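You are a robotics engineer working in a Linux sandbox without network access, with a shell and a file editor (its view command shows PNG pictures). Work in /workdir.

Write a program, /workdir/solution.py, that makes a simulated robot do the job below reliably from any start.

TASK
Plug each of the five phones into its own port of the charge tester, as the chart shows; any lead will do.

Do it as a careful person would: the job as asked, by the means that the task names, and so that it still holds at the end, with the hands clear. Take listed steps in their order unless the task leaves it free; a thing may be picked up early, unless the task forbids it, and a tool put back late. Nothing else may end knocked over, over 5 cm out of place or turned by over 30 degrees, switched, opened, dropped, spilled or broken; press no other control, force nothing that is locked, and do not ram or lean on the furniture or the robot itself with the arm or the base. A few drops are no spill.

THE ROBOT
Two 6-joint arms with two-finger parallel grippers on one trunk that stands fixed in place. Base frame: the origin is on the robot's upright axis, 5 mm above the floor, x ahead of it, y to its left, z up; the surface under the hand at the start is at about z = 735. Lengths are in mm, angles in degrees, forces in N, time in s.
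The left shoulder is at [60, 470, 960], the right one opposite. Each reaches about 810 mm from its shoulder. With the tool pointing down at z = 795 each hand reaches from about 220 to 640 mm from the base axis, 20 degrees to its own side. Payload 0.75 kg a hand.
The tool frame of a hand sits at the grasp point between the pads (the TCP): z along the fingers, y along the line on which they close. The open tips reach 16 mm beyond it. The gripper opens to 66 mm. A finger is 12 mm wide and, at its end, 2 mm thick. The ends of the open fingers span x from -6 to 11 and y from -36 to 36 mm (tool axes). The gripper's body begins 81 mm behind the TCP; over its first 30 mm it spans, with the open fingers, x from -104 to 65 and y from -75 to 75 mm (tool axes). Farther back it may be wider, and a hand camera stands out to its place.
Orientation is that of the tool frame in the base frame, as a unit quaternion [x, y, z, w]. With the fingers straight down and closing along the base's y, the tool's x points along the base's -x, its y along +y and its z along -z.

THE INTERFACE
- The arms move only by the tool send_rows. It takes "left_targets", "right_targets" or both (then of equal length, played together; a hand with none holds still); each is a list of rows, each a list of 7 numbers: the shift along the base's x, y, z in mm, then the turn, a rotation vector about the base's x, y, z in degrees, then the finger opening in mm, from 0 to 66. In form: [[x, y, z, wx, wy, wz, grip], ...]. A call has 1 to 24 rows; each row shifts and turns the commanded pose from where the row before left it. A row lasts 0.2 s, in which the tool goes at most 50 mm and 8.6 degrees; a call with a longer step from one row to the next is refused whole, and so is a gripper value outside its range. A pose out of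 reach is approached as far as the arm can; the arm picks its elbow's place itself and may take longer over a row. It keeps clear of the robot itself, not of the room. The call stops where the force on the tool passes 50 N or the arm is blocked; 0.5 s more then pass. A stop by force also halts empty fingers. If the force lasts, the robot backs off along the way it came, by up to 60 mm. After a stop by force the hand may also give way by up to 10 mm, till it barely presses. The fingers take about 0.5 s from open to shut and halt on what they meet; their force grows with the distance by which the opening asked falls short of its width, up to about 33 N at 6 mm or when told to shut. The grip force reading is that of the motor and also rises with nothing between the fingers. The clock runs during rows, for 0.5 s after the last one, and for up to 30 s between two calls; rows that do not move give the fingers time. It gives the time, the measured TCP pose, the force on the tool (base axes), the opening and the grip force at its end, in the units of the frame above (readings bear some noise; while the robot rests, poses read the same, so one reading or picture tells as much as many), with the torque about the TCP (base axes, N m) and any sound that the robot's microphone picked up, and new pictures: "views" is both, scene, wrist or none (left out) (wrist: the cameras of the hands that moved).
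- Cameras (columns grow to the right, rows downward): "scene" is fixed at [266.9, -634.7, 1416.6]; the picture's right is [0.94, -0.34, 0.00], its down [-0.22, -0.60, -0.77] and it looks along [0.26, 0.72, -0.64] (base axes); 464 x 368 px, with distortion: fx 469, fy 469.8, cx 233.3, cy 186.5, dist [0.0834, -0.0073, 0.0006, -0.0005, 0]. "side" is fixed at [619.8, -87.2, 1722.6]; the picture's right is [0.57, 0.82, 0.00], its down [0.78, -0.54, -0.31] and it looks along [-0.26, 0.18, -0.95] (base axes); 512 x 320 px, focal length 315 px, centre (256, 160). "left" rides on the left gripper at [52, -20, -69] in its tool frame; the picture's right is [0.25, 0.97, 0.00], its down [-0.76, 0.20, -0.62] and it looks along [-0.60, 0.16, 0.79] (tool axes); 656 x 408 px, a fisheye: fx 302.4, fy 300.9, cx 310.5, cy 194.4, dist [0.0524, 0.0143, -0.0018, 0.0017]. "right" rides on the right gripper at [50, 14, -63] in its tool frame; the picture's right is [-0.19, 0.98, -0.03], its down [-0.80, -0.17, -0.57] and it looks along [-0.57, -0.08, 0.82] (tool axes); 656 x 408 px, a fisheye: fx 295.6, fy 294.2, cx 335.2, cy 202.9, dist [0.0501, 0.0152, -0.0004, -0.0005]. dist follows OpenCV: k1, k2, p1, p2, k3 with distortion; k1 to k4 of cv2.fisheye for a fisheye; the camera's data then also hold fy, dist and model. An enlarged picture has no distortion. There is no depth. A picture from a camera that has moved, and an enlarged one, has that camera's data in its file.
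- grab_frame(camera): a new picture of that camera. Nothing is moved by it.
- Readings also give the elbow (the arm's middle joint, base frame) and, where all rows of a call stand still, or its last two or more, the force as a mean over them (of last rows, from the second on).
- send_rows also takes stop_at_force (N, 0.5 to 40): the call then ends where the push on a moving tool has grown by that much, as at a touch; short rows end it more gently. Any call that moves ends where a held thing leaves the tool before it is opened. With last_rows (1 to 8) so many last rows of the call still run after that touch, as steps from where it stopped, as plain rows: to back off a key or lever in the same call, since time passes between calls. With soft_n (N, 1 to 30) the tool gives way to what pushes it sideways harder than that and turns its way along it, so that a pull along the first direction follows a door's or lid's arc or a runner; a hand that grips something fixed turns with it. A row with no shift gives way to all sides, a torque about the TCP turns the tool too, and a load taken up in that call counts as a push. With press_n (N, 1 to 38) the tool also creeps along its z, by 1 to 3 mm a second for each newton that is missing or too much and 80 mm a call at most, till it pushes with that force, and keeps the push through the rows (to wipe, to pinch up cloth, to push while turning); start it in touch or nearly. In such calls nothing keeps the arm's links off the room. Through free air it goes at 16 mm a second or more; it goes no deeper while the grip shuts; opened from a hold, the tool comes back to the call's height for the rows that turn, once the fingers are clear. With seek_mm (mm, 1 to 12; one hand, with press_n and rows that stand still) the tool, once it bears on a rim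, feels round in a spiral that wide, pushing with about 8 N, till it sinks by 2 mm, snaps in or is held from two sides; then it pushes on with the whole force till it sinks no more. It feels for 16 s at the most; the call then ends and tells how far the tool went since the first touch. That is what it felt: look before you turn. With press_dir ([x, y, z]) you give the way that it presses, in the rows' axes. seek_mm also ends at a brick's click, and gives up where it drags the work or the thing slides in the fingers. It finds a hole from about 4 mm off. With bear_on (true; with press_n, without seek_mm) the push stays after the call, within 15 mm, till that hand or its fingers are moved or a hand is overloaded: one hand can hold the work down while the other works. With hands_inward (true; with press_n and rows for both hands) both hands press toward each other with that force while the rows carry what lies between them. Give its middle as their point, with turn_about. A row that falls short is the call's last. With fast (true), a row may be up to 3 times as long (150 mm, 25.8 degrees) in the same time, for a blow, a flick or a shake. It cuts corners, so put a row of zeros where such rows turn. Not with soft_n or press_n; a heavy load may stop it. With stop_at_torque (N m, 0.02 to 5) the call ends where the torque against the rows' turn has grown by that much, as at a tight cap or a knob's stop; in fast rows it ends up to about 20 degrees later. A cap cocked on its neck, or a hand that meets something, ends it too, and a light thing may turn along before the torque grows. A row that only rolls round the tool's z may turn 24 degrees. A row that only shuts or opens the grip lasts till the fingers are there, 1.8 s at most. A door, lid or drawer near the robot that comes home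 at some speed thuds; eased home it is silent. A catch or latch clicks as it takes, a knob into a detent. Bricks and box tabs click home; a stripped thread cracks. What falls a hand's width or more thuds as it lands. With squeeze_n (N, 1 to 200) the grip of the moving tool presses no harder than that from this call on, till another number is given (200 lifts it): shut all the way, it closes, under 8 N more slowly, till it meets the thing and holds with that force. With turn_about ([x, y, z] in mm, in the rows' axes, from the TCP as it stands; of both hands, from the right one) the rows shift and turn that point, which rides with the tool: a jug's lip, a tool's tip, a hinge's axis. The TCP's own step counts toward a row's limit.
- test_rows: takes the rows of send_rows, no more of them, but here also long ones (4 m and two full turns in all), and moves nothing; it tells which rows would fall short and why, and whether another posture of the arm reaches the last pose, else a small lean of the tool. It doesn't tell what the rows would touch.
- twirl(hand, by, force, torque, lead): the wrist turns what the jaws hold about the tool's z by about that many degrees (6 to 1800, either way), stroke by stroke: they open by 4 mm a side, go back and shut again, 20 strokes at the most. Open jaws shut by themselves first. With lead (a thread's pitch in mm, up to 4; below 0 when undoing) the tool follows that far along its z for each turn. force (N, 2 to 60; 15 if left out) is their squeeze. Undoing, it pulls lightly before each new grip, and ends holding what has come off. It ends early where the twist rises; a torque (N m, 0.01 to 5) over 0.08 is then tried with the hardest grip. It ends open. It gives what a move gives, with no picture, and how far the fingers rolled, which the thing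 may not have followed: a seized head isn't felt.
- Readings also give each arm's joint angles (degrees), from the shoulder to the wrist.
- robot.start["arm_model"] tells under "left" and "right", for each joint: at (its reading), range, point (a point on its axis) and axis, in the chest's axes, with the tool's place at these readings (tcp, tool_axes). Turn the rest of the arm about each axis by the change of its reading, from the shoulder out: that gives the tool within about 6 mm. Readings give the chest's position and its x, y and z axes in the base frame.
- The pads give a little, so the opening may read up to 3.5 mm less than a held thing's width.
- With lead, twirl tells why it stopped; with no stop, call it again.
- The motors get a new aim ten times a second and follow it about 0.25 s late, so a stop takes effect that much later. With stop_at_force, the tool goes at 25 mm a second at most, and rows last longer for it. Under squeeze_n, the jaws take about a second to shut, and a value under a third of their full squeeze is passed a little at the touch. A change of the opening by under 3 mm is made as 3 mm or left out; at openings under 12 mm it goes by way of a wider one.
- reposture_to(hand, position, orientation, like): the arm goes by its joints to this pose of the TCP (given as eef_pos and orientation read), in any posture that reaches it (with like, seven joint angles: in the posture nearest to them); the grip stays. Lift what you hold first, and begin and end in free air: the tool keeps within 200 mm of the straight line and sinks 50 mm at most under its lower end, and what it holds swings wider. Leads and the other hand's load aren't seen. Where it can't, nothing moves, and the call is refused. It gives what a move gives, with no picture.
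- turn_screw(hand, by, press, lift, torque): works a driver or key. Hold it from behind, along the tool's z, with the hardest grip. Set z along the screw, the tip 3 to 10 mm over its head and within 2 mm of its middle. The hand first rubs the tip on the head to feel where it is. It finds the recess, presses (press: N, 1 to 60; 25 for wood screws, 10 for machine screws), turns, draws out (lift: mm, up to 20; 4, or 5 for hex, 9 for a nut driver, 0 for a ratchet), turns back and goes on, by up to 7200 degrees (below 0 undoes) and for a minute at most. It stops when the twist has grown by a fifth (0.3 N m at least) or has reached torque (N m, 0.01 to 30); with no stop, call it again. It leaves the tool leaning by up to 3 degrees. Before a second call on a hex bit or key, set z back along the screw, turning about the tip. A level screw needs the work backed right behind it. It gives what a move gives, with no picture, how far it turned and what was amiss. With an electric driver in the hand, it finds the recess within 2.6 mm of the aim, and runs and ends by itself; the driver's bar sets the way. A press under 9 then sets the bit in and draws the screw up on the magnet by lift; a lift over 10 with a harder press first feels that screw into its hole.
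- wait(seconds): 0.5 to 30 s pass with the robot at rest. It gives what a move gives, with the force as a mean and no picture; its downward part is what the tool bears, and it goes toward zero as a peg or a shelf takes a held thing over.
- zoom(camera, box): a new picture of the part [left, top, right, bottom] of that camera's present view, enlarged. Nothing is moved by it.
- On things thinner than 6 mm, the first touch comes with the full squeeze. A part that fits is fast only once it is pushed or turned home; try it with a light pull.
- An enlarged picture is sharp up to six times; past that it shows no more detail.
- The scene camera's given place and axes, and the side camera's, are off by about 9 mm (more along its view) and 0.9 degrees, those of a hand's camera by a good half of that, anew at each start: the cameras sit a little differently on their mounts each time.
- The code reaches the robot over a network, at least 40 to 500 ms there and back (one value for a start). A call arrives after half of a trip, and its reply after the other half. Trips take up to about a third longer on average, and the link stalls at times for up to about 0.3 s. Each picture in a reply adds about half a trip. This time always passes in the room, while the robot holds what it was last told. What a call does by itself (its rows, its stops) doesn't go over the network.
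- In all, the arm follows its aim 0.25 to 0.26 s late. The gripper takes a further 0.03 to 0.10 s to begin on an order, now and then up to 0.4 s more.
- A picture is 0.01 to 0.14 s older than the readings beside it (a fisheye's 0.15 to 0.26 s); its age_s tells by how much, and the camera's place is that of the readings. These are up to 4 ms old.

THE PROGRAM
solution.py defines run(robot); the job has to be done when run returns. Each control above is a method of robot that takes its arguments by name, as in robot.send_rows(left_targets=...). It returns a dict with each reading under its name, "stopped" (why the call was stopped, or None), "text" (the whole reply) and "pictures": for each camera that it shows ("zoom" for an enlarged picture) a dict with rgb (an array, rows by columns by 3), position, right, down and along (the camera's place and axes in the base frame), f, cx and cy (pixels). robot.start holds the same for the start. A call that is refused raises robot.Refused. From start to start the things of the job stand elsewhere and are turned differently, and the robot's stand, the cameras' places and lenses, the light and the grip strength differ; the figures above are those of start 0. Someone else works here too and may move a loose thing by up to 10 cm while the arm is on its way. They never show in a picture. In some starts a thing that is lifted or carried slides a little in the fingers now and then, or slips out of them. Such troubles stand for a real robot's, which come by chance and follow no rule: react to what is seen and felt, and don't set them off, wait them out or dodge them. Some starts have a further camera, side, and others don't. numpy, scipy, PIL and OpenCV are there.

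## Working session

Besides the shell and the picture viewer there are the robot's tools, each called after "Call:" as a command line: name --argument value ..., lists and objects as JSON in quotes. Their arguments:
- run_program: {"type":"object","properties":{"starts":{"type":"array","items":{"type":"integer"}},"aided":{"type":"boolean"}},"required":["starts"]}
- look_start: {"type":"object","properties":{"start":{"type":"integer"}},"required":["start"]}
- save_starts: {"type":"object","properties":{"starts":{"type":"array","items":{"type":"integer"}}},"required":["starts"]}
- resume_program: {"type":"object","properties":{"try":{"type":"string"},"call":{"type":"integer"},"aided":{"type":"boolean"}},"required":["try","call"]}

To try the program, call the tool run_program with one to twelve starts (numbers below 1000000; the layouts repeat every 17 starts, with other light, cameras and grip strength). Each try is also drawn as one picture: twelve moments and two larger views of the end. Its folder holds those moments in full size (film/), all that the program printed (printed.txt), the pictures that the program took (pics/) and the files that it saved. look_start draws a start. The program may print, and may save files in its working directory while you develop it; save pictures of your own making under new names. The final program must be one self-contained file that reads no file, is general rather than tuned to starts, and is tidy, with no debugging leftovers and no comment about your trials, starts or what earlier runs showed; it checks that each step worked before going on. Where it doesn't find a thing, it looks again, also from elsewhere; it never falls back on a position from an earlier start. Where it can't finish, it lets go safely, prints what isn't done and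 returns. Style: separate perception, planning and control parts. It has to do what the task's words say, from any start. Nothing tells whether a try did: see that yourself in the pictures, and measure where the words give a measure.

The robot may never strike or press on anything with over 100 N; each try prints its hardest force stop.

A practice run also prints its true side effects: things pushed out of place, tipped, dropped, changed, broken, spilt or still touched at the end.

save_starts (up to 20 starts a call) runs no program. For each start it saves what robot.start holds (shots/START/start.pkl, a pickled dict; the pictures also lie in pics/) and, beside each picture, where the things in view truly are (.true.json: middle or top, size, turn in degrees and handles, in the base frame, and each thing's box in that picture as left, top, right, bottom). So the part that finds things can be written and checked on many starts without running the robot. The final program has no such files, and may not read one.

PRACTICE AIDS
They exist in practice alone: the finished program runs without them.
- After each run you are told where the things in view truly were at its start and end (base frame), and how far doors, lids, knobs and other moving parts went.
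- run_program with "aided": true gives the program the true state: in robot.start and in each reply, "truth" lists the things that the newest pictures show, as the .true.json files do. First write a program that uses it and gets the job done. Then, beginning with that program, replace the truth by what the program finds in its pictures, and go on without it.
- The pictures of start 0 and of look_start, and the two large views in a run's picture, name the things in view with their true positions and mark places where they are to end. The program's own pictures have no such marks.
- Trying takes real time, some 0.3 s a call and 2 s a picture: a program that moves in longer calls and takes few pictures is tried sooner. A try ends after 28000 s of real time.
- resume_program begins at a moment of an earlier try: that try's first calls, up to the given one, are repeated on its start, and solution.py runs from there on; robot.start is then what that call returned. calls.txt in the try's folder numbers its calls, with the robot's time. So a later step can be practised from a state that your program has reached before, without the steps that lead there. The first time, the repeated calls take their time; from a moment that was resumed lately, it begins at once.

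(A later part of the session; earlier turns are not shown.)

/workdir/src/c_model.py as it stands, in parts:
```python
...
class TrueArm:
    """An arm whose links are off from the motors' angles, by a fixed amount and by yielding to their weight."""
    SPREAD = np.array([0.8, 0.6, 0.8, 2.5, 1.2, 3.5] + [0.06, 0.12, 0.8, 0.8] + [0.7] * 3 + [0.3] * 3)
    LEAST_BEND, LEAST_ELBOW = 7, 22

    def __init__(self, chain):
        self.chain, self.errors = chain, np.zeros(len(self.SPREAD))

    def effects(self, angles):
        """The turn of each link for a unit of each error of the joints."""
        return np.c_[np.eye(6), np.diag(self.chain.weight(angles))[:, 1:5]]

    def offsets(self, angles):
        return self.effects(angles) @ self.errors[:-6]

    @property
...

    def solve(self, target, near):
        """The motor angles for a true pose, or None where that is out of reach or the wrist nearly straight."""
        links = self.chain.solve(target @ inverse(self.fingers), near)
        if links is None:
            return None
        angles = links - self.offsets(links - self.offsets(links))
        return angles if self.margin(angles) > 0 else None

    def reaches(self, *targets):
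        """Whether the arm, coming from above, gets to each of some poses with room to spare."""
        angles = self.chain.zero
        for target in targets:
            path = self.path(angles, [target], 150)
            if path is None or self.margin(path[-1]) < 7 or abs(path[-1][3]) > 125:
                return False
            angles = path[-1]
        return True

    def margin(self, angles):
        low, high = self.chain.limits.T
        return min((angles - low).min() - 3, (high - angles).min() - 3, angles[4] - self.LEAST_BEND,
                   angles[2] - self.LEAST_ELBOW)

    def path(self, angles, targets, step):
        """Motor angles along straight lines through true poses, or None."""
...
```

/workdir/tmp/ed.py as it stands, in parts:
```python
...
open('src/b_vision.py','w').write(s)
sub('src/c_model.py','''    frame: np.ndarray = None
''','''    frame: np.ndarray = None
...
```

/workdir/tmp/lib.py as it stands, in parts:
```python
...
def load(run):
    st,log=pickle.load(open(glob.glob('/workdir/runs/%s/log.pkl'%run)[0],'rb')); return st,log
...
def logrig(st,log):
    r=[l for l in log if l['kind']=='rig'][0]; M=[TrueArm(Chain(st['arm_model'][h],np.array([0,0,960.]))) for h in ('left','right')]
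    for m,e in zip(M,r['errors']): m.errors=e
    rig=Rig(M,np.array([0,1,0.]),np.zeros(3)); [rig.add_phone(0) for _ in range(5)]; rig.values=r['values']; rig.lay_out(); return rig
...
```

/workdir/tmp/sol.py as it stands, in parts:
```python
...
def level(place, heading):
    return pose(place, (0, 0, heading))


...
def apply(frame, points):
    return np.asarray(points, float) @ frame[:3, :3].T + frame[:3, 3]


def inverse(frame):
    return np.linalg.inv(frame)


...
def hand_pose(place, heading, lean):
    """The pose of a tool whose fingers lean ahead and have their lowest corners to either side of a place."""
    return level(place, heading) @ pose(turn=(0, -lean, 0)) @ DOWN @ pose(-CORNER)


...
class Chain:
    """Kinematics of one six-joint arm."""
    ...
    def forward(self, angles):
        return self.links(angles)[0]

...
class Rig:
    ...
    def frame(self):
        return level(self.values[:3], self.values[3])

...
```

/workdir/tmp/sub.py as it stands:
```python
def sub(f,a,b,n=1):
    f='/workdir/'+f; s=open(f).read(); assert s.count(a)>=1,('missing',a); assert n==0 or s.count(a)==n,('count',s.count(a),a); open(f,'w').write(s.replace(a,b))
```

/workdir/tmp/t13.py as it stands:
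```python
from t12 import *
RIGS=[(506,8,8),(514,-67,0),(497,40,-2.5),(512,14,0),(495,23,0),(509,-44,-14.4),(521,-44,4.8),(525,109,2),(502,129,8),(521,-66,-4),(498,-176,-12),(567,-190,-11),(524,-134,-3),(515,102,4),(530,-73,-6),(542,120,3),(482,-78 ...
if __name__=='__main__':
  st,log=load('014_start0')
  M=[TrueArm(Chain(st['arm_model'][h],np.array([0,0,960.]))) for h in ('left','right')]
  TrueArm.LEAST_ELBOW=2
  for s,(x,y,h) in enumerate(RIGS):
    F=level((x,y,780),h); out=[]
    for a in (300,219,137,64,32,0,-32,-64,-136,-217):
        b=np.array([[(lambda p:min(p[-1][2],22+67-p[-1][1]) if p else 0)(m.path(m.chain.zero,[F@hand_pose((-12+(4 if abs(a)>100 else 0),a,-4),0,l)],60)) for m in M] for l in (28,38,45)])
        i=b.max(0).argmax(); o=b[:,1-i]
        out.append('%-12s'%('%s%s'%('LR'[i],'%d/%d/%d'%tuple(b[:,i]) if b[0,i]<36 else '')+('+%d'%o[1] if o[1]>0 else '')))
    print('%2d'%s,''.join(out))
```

View /workdir/tmp/m.png

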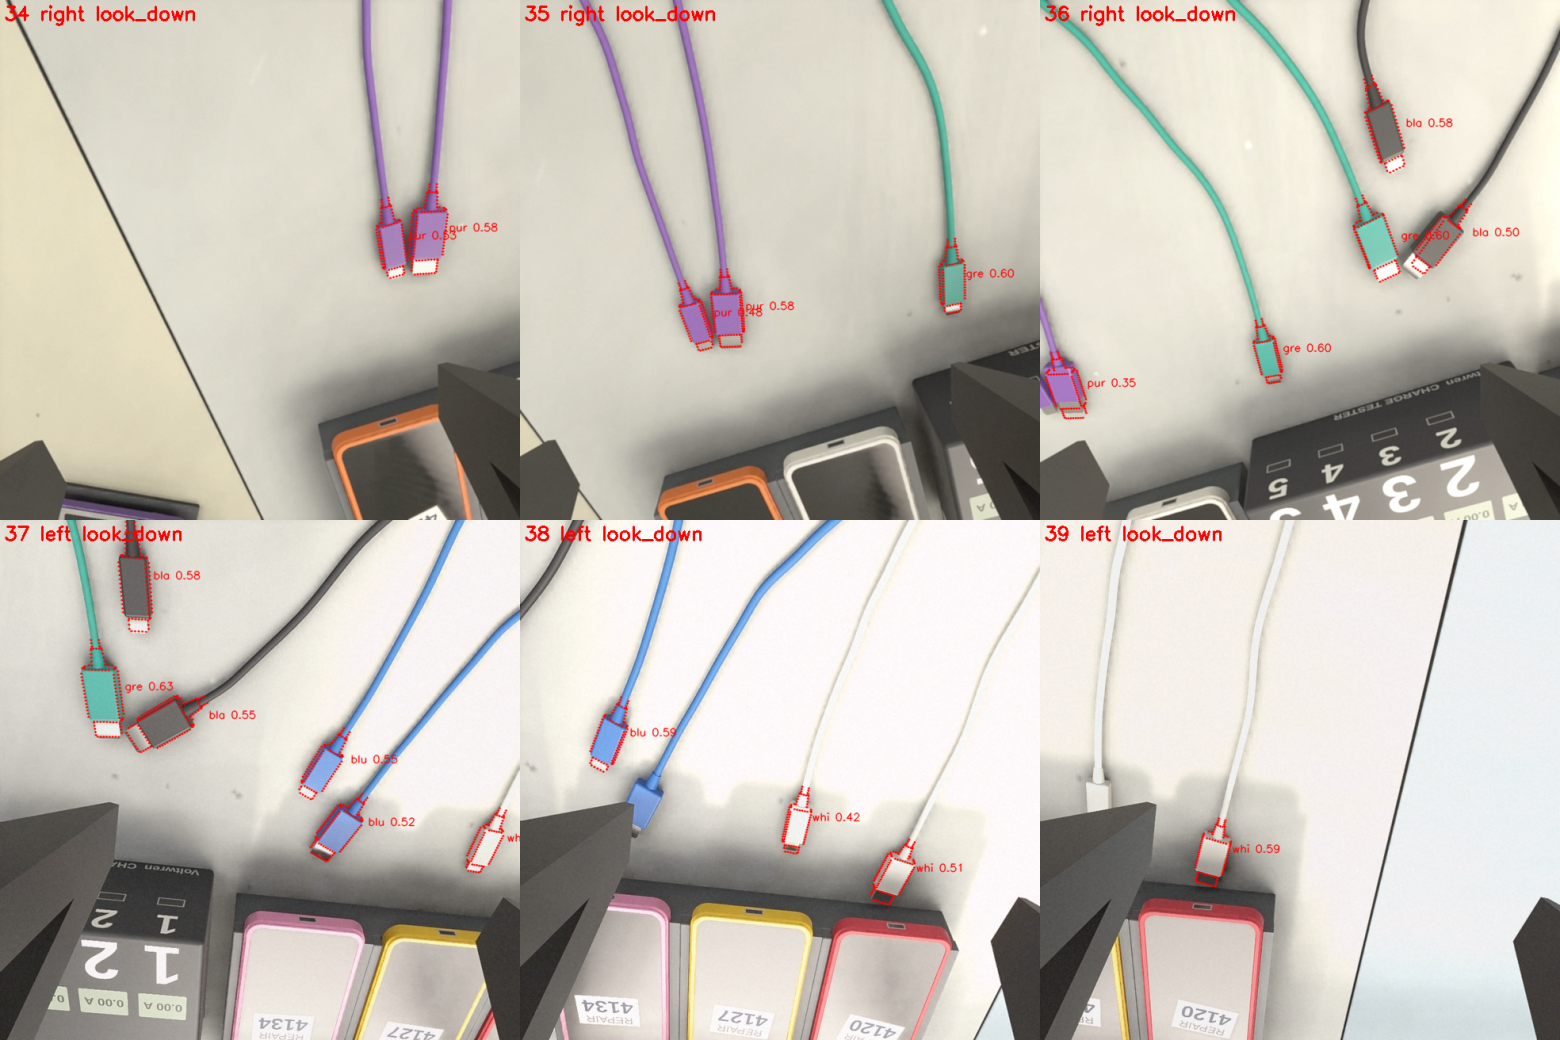

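```bash
cd /workdir && cp -r src src_v1 && cat > tmp/p1.py <<'E'
from sub import sub
f='src/c_model.py'
sub(f,'''    LEAST_BEND, LEAST_ELBOW = 7, 22

    def __init__(self, chain):
        self.chain, self.errors = chain, np.zeros(len(self.SPREAD))
''','''    LEAST_ELBOW, LEAST_BEND, MOST_ROLL = 20, 7, 132
    ROOM = np.array([7, 1.2, 8, 7, 7, 7])

    def __init__(self, chain):
        self.chain, self.errors = chain, np.zeros(len(self.SPREAD))
        self.low, self.high = (chain.limits + (2.3, -2.3)).T
        self.low[2:5], self.high[3] = (self.LEAST_ELBOW, -self.MOST_ROLL, self.LEAST_BEND), self.MOST_ROLL
        self.wrist = apply(inverse(chain.tool), chain.points[4])
        self.stretch = self.span(chain.forward(self.low))

    def span(self, tool):
        """The distance from the shoulder to the wrist."""
        return np.linalg.norm(apply(tool, self.wrist) - self.chain.points[1])
''')
sub(f,'''        links = self.chain.solve(target @ inverse(self.fingers), near)
        if links is None:
            return None
        angles = links - self.offsets(links - self.offsets(links))
        return angles if self.margin(angles) > 0 else None

    def reaches(self, *targets):
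        """Whether the arm, coming from above, gets to each of some poses with room to spare."""
        angles = self.chain.zero
        for target in targets:
            path = self.path(angles, [target], 150)
            if path is None or self.margin(path[-1]) < 7 or abs(path[-1][3]) > 125:
                return False
            angles = path[-1]
        return True

    def margin(self, angles):
        low, high = self.chain.limits.T
        return min((angles - low).min() - 3, (high - angles).min() - 3, angles[4] - self.LEAST_BEND,
                   angles[2] - self.LEAST_ELBOW)
''','''        links = self.chain.solve(target @ inverse(self.fingers), near)
        if links is None:
            return None
        angles = links - self.offsets(links - self.offsets(links))
        return angles if self.room(angles) > room else None

    def room(self, angles):
        """How far the joints are from the ends of their ways, where 1 is ample."""
        return (np.minimum(angles - self.low, self.high - angles) / self.ROOM).min()

    def reaches(self, *targets, room=1.0):
        """Whether the arm, coming from above, gets to each of some poses."""
        if max(map(self.span, targets)) > self.stretch:
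            return False
        angles = self.chain.zero
        for target in targets:
            path = self.path(angles, [target], 200)
            if path is None or self.room(path[-1]) < room:
                return False
            angles = path[-1]
        return True
''')
sub(f,"def solve(self, target, near):","def solve(self, target, near, room=0.0):")
E
cd tmp && python p1.py && cat > t23.py <<'E'
from t13 import *
st,log=load('014_start0')
for run in ('014_start0','014_start35','014_start45'):
    s_,l_=load(run); r=logrig(s_,l_); print(run,r.values[:7], [m.errors[:6] for m in r.models])
M=[TrueArm(Chain(st['arm_model'][h],np.array([0,0,960.]))) for h in ('left','right')]
print(M[0].chain.limits.T,M[0].low,M[0].high,M[0].wrist,M[0].stretch,M[0].chain.points)
t=time.time();n=0
for s,(x,y,h) in enumerate(RIGS):
  for z in (770,790) if s in(11,15) else (780,):
    F=level((x+5,y,z),h); out=[]
    for a in (300,219,137,64,32,0,-32,-64,-136,-217):
        o=''
        for m,c in zip(M,'LR'):
            ok=[l for l in (10,16,22,28,34,40,45) if m.reaches(F@hand_pose((-42+(4 if abs(a)>100 else 0),a,-4),0,l),F@hand_pose((-12+(4 if abs(a)>100 else 0),a,-4),0,l))]; n+=7
            if ok: o+=c+('%d-%d'%(ok[0],ok[-1]) if len(ok)<7 else '')
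        out.append('%-13s'%o)
    print('%2d'%s,''.join(out))
print((time.time()-t)/n)
E
python t23.py
```

```text
014_start0 [506.04   7.86 776.83   8.14  31.67   3.78  -1.3 ] [array([-0.37, -0.08,  0.24,  0.06,  0.17,  1.11]), array([-0.37, -0.15, -0.11,  1.93, -0.65,  1.24])]
014_start35 [514.12 -67.08 783.25   0.15  32.53   4.31  -2.12] [array([-0.28,  0.17, -0.34,  0.88,  0.13,  0.52]), array([-0.41,  0.13,  0.09,  0.98, -0.32,  0.95])]
014_start45 [ 566.91 -189.66  784.76  -11.06   30.9     2.69   -0.29] [array([-0.2 ,  0.04, -0.44, -1.63,  2.22,  0.46]), array([ 0.36, -0.12, -0.3 ,  0.87, -0.84, -0.63])]
[[-175. -104.    2. -175. -105. -175.]
 [ 175.   70.  178.  175.  126.  175.]] [-172.7 -101.7   20.  -132.     7.  -172.7] [172.7  67.7 175.7 132.  123.7 172.7] [  -0.09   -0.08 -199.73] 604.0749348572001 [[  60.   470.   911.9]
 [  60.   470.   960. ]
 [ 149.7  389.6 1241.1]
 [ 298.6  256.3 1233. ]
 [ 373.   189.6 1228.9]
 [ 371.4  190.7 1124.2]]
 0 L            L            L            L            LR34-45      L28-45R22-45 R16-45       R            R            R            
 1 L            L            L            L28-45R28-45 R16-45       R            R            R            R            R            
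 2 L10-22       L            L            L            L            L            L16-45R28-45 L28-45R16-45 R            R            
 3 L            L            L            L            L            L22-45R34-45 L34-45R22-45 R            R            R            
 4 L10-40       L            L            L            L            L16-45R34-45 L28-45R16-45 L45-45R      R            R            
 5 L10-28       L            L            L22-45       L28-45R45-45 L34-45R16-45 L45-45R      R            R            R            
 6 L            L            L            L22-45R34-45 L45-45R22-45 R16-45       R            R            R            R            
 7 L10-22       L            L            L            L            L            L            L16-45       R22-45       R            
 8 L10-16       L            L            L            L            L            L            L            R22-45       R            
 9 L            L            L            L28-45R34-45 L45-45R22-45 R            R            R            R            R            
10 L            L22-45       L40-45R22-45 R            R            R            R            R            R            R            
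11 L28-45       L45-45                    R16-45       R            R            R            R            R            R10-40       
11 L28-45       L40-45                    R            R            R            R            R            R            R            
12 L            L            L34-45R40-45 R            R            R            R            R            R            R10-40       
13 L10-22       L            L            L            L            L            L            L16-45R45-45 R16-45       R            
14 L            L            L16-45       L34-45R40-45 R22-45       R            R            R            R            R            
15 L10-22       L10-40       L            L            L            L            L            L22-45       R34-45       R            
15 L10-22       L            L            L            L            L            L            L16-45       R34-45       R            
16 L10-28       L            L            L22-45R28-45 L28-45R      L40-45R      R            R            R            R            
0.0024457374909766633
```

```bash
cd /workdir/tmp && cat > t24.py <<'E'
from t13 import *
st,log=load('014_start45'); rig=logrig(st,log)
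TrueArm.LEAST_ELBOW=3
M=[TrueArm(Chain(st['arm_model'][h],np.array([0,0,960.]))) for h in ('left','right')]
for m in M: m.high[1]=75
P=sorted(rig.phones,key=lambda p:-p.frame[1,3])
for ph,m in ((P[2],M[1]),(P[1],M[0])):
  print(ph.frame[:3,3])
  for dz in (-14,-4,6):
    for skew in (0,3,6):
        out=[]
        for l in (34,40,45,50,54):
            p=m.path(m.chain.zero,[ph.frame@level((0,0,dz),skew*(1 if m is M[1] else -1))@hand_pose((-13,0,-4),0,l)],60)
            out.append('%d: %s'%(l,p[-1][1:5].round() if p else None))
        print(dz,skew,' '.join(out))
print('outer')
for s,a in ((8,300),(15,300),(2,300)):
  x,y,h=RIGS[s]; F=level((x,y,780),h); m=M[0]; m.low[4]=-50
  print([ (l,(lambda p:p[-1][1:].round() if p else None)(m.path(m.chain.zero,[F@hand_pose((-8,a,-4),0,l)],60))) for l in (10,16,22,28)])
E
python t24.py
```

```text
[596.45 -53.2  784.48]
-14 0 34: [ 75.  21. -31.  68.] 40: [ 70.  34. -40.  60.] 45: [ 68.  39. -47.  57.] 50: [ 68.  43. -55.  55.] 54: [ 68.  45. -61.  55.]
-14 3 34: [ 71.  30. -31.  62.] 40: [ 67.  39. -40.  56.] 45: [ 66.  44. -48.  53.] 50: [ 65.  48. -57.  51.] 54: [ 65.  50. -63.  51.]
-14 6 34: [ 68.  35. -31.  58.] 40: [ 65.  44. -40.  52.] 45: [ 64.  49. -49.  49.] 50: [ 63.  52. -58.  48.] 54: [ 63.  55. -65.  47.]
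-4 0 34: [ 74.  21. -31.  68.] 40: [ 69.  34. -39.  61.] 45: [ 67.  40. -47.  58.] 50: [ 67.  44. -55.  56.] 54: [ 67.  46. -61.  55.]
-4 3 34: [ 70.  30. -31.  63.] 40: [ 66.  39. -40.  57.] 45: [ 65.  45. -48.  54.] 50: [ 64.  49. -56.  52.] 54: [ 64.  51. -63.  51.]
-4 6 34: [ 67.  35. -31.  59.] 40: [ 64.  44. -40.  53.] 45: [ 63.  49. -49.  50.] 50: [ 62.  53. -58.  48.] 54: [ 62.  55. -65.  48.]
6 0 34: [ 73.  21. -30.  69.] 40: [ 68.  34. -39.  62.] 45: [ 66.  40. -46.  58.] 50: [ 65.  44. -54.  56.] 54: [ 65.  47. -60.  56.]
6 3 34: [ 69.  30. -30.  64.] 40: [ 65.  40. -39.  57.] 45: [ 64.  45. -47.  54.] 50: [ 63.  49. -56.  52.] 54: [ 63.  51. -62.  52.]
6 6 34: [ 66.  35. -30.  60.] 40: [ 63.  44. -39.  54.] 45: [ 62.  49. -48.  50.] 50: [ 61.  53. -57.  48.] 54: [ 61.  56. -64.  48.]
[611.71  25.19 784.47]
-14 0 34: [ 71.  28. -23.  53.] 40: [ 66.  42. -33.  42.] 45: [ 64.  49. -43.  36.] 50: [ 62.  54. -57.  33.] 54: [ 62.  58. -68.  31.]
-14 3 34: [ 69.  32. -21.  50.] 40: [ 65.  45. -31.  39.] 45: [ 62.  52. -43.  33.] 50: [ 61.  57. -57.  29.] 54: [ 61.  60. -71.  28.]
-14 6 34: [ 68.  35. -20.  48.] 40: [ 63.  47. -29.  37.] 45: [ 61.  54. -41.  30.] 50: [ 60.  59. -57.  26.] 54: [ 60.  62. -73.  24.]
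-4 0 34: [ 70.  28. -22.  54.] 40: [ 65.  42. -32.  43.] 45: [ 62.  49. -43.  37.] 50: [ 61.  55. -56.  33.] 54: [ 61.  58. -67.  32.]
-4 3 34: [ 68.  32. -21.  51.] 40: [ 63.  45. -31.  40.] 45: [ 61.  52. -42.  34.] 50: [ 60.  57. -56.  30.] 54: [ 60.  61. -69.  28.]
-4 6 34: [ 67.  35. -19.  48.] 40: [ 62.  47. -29.  37.] 45: [ 60.  54. -40.  31.] 50: [ 59.  59. -56.  26.] 54: [ 59.  63. -71.  24.]
6 0 34: [ 70.  28. -22.  55.] 40: [ 64.  42. -32.  44.] 45: [ 61.  49. -42.  38.] 50: [ 60.  55. -55.  34.] 54: [ 60.  58. -66.  32.]
6 3 34: [ 68.  32. -21.  52.] 40: [ 62.  45. -30.  41.] 45: [ 60.  52. -41.  34.] 50: [ 59.  58. -55.  30.] 54: [ 58.  61. -68.  28.]
6 6 34: [ 66.  35. -19.  49.] 40: [ 61.  47. -28.  38.] 45: [ 59.  54. -39.  31.] 50: [ 58.  60. -54.  27.] 54: [ 57.  63. -69.  25.]
outer
[(10, array([ 22., 117.,  -5.,  32.,  20.])), (16, array([ 20., 122., -11.,  23.,  27.])), (22, array([ 19., 126., -26.,  15.,  41.])), (28, array([ 18., 131., -63.,  10.,  79.]))]
[(10, array([ 31., 100.,  -3.,  39.,  12.])), (16, array([ 29., 106.,  -6.,  30.,  15.])), (22, array([ 27., 111., -12.,  21.,  21.])), (28, array([ 25., 116., -27.,  12.,  37.]))]
[(10, array([ 31., 100.,  -4.,  39.,  18.])), (16, array([ 29., 106.,  -8.,  31.,  22.])), (22, array([ 27., 111., -16.,  22.,  31.])), (28, array([ 26., 116., -35.,  14.,  50.]))]
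```

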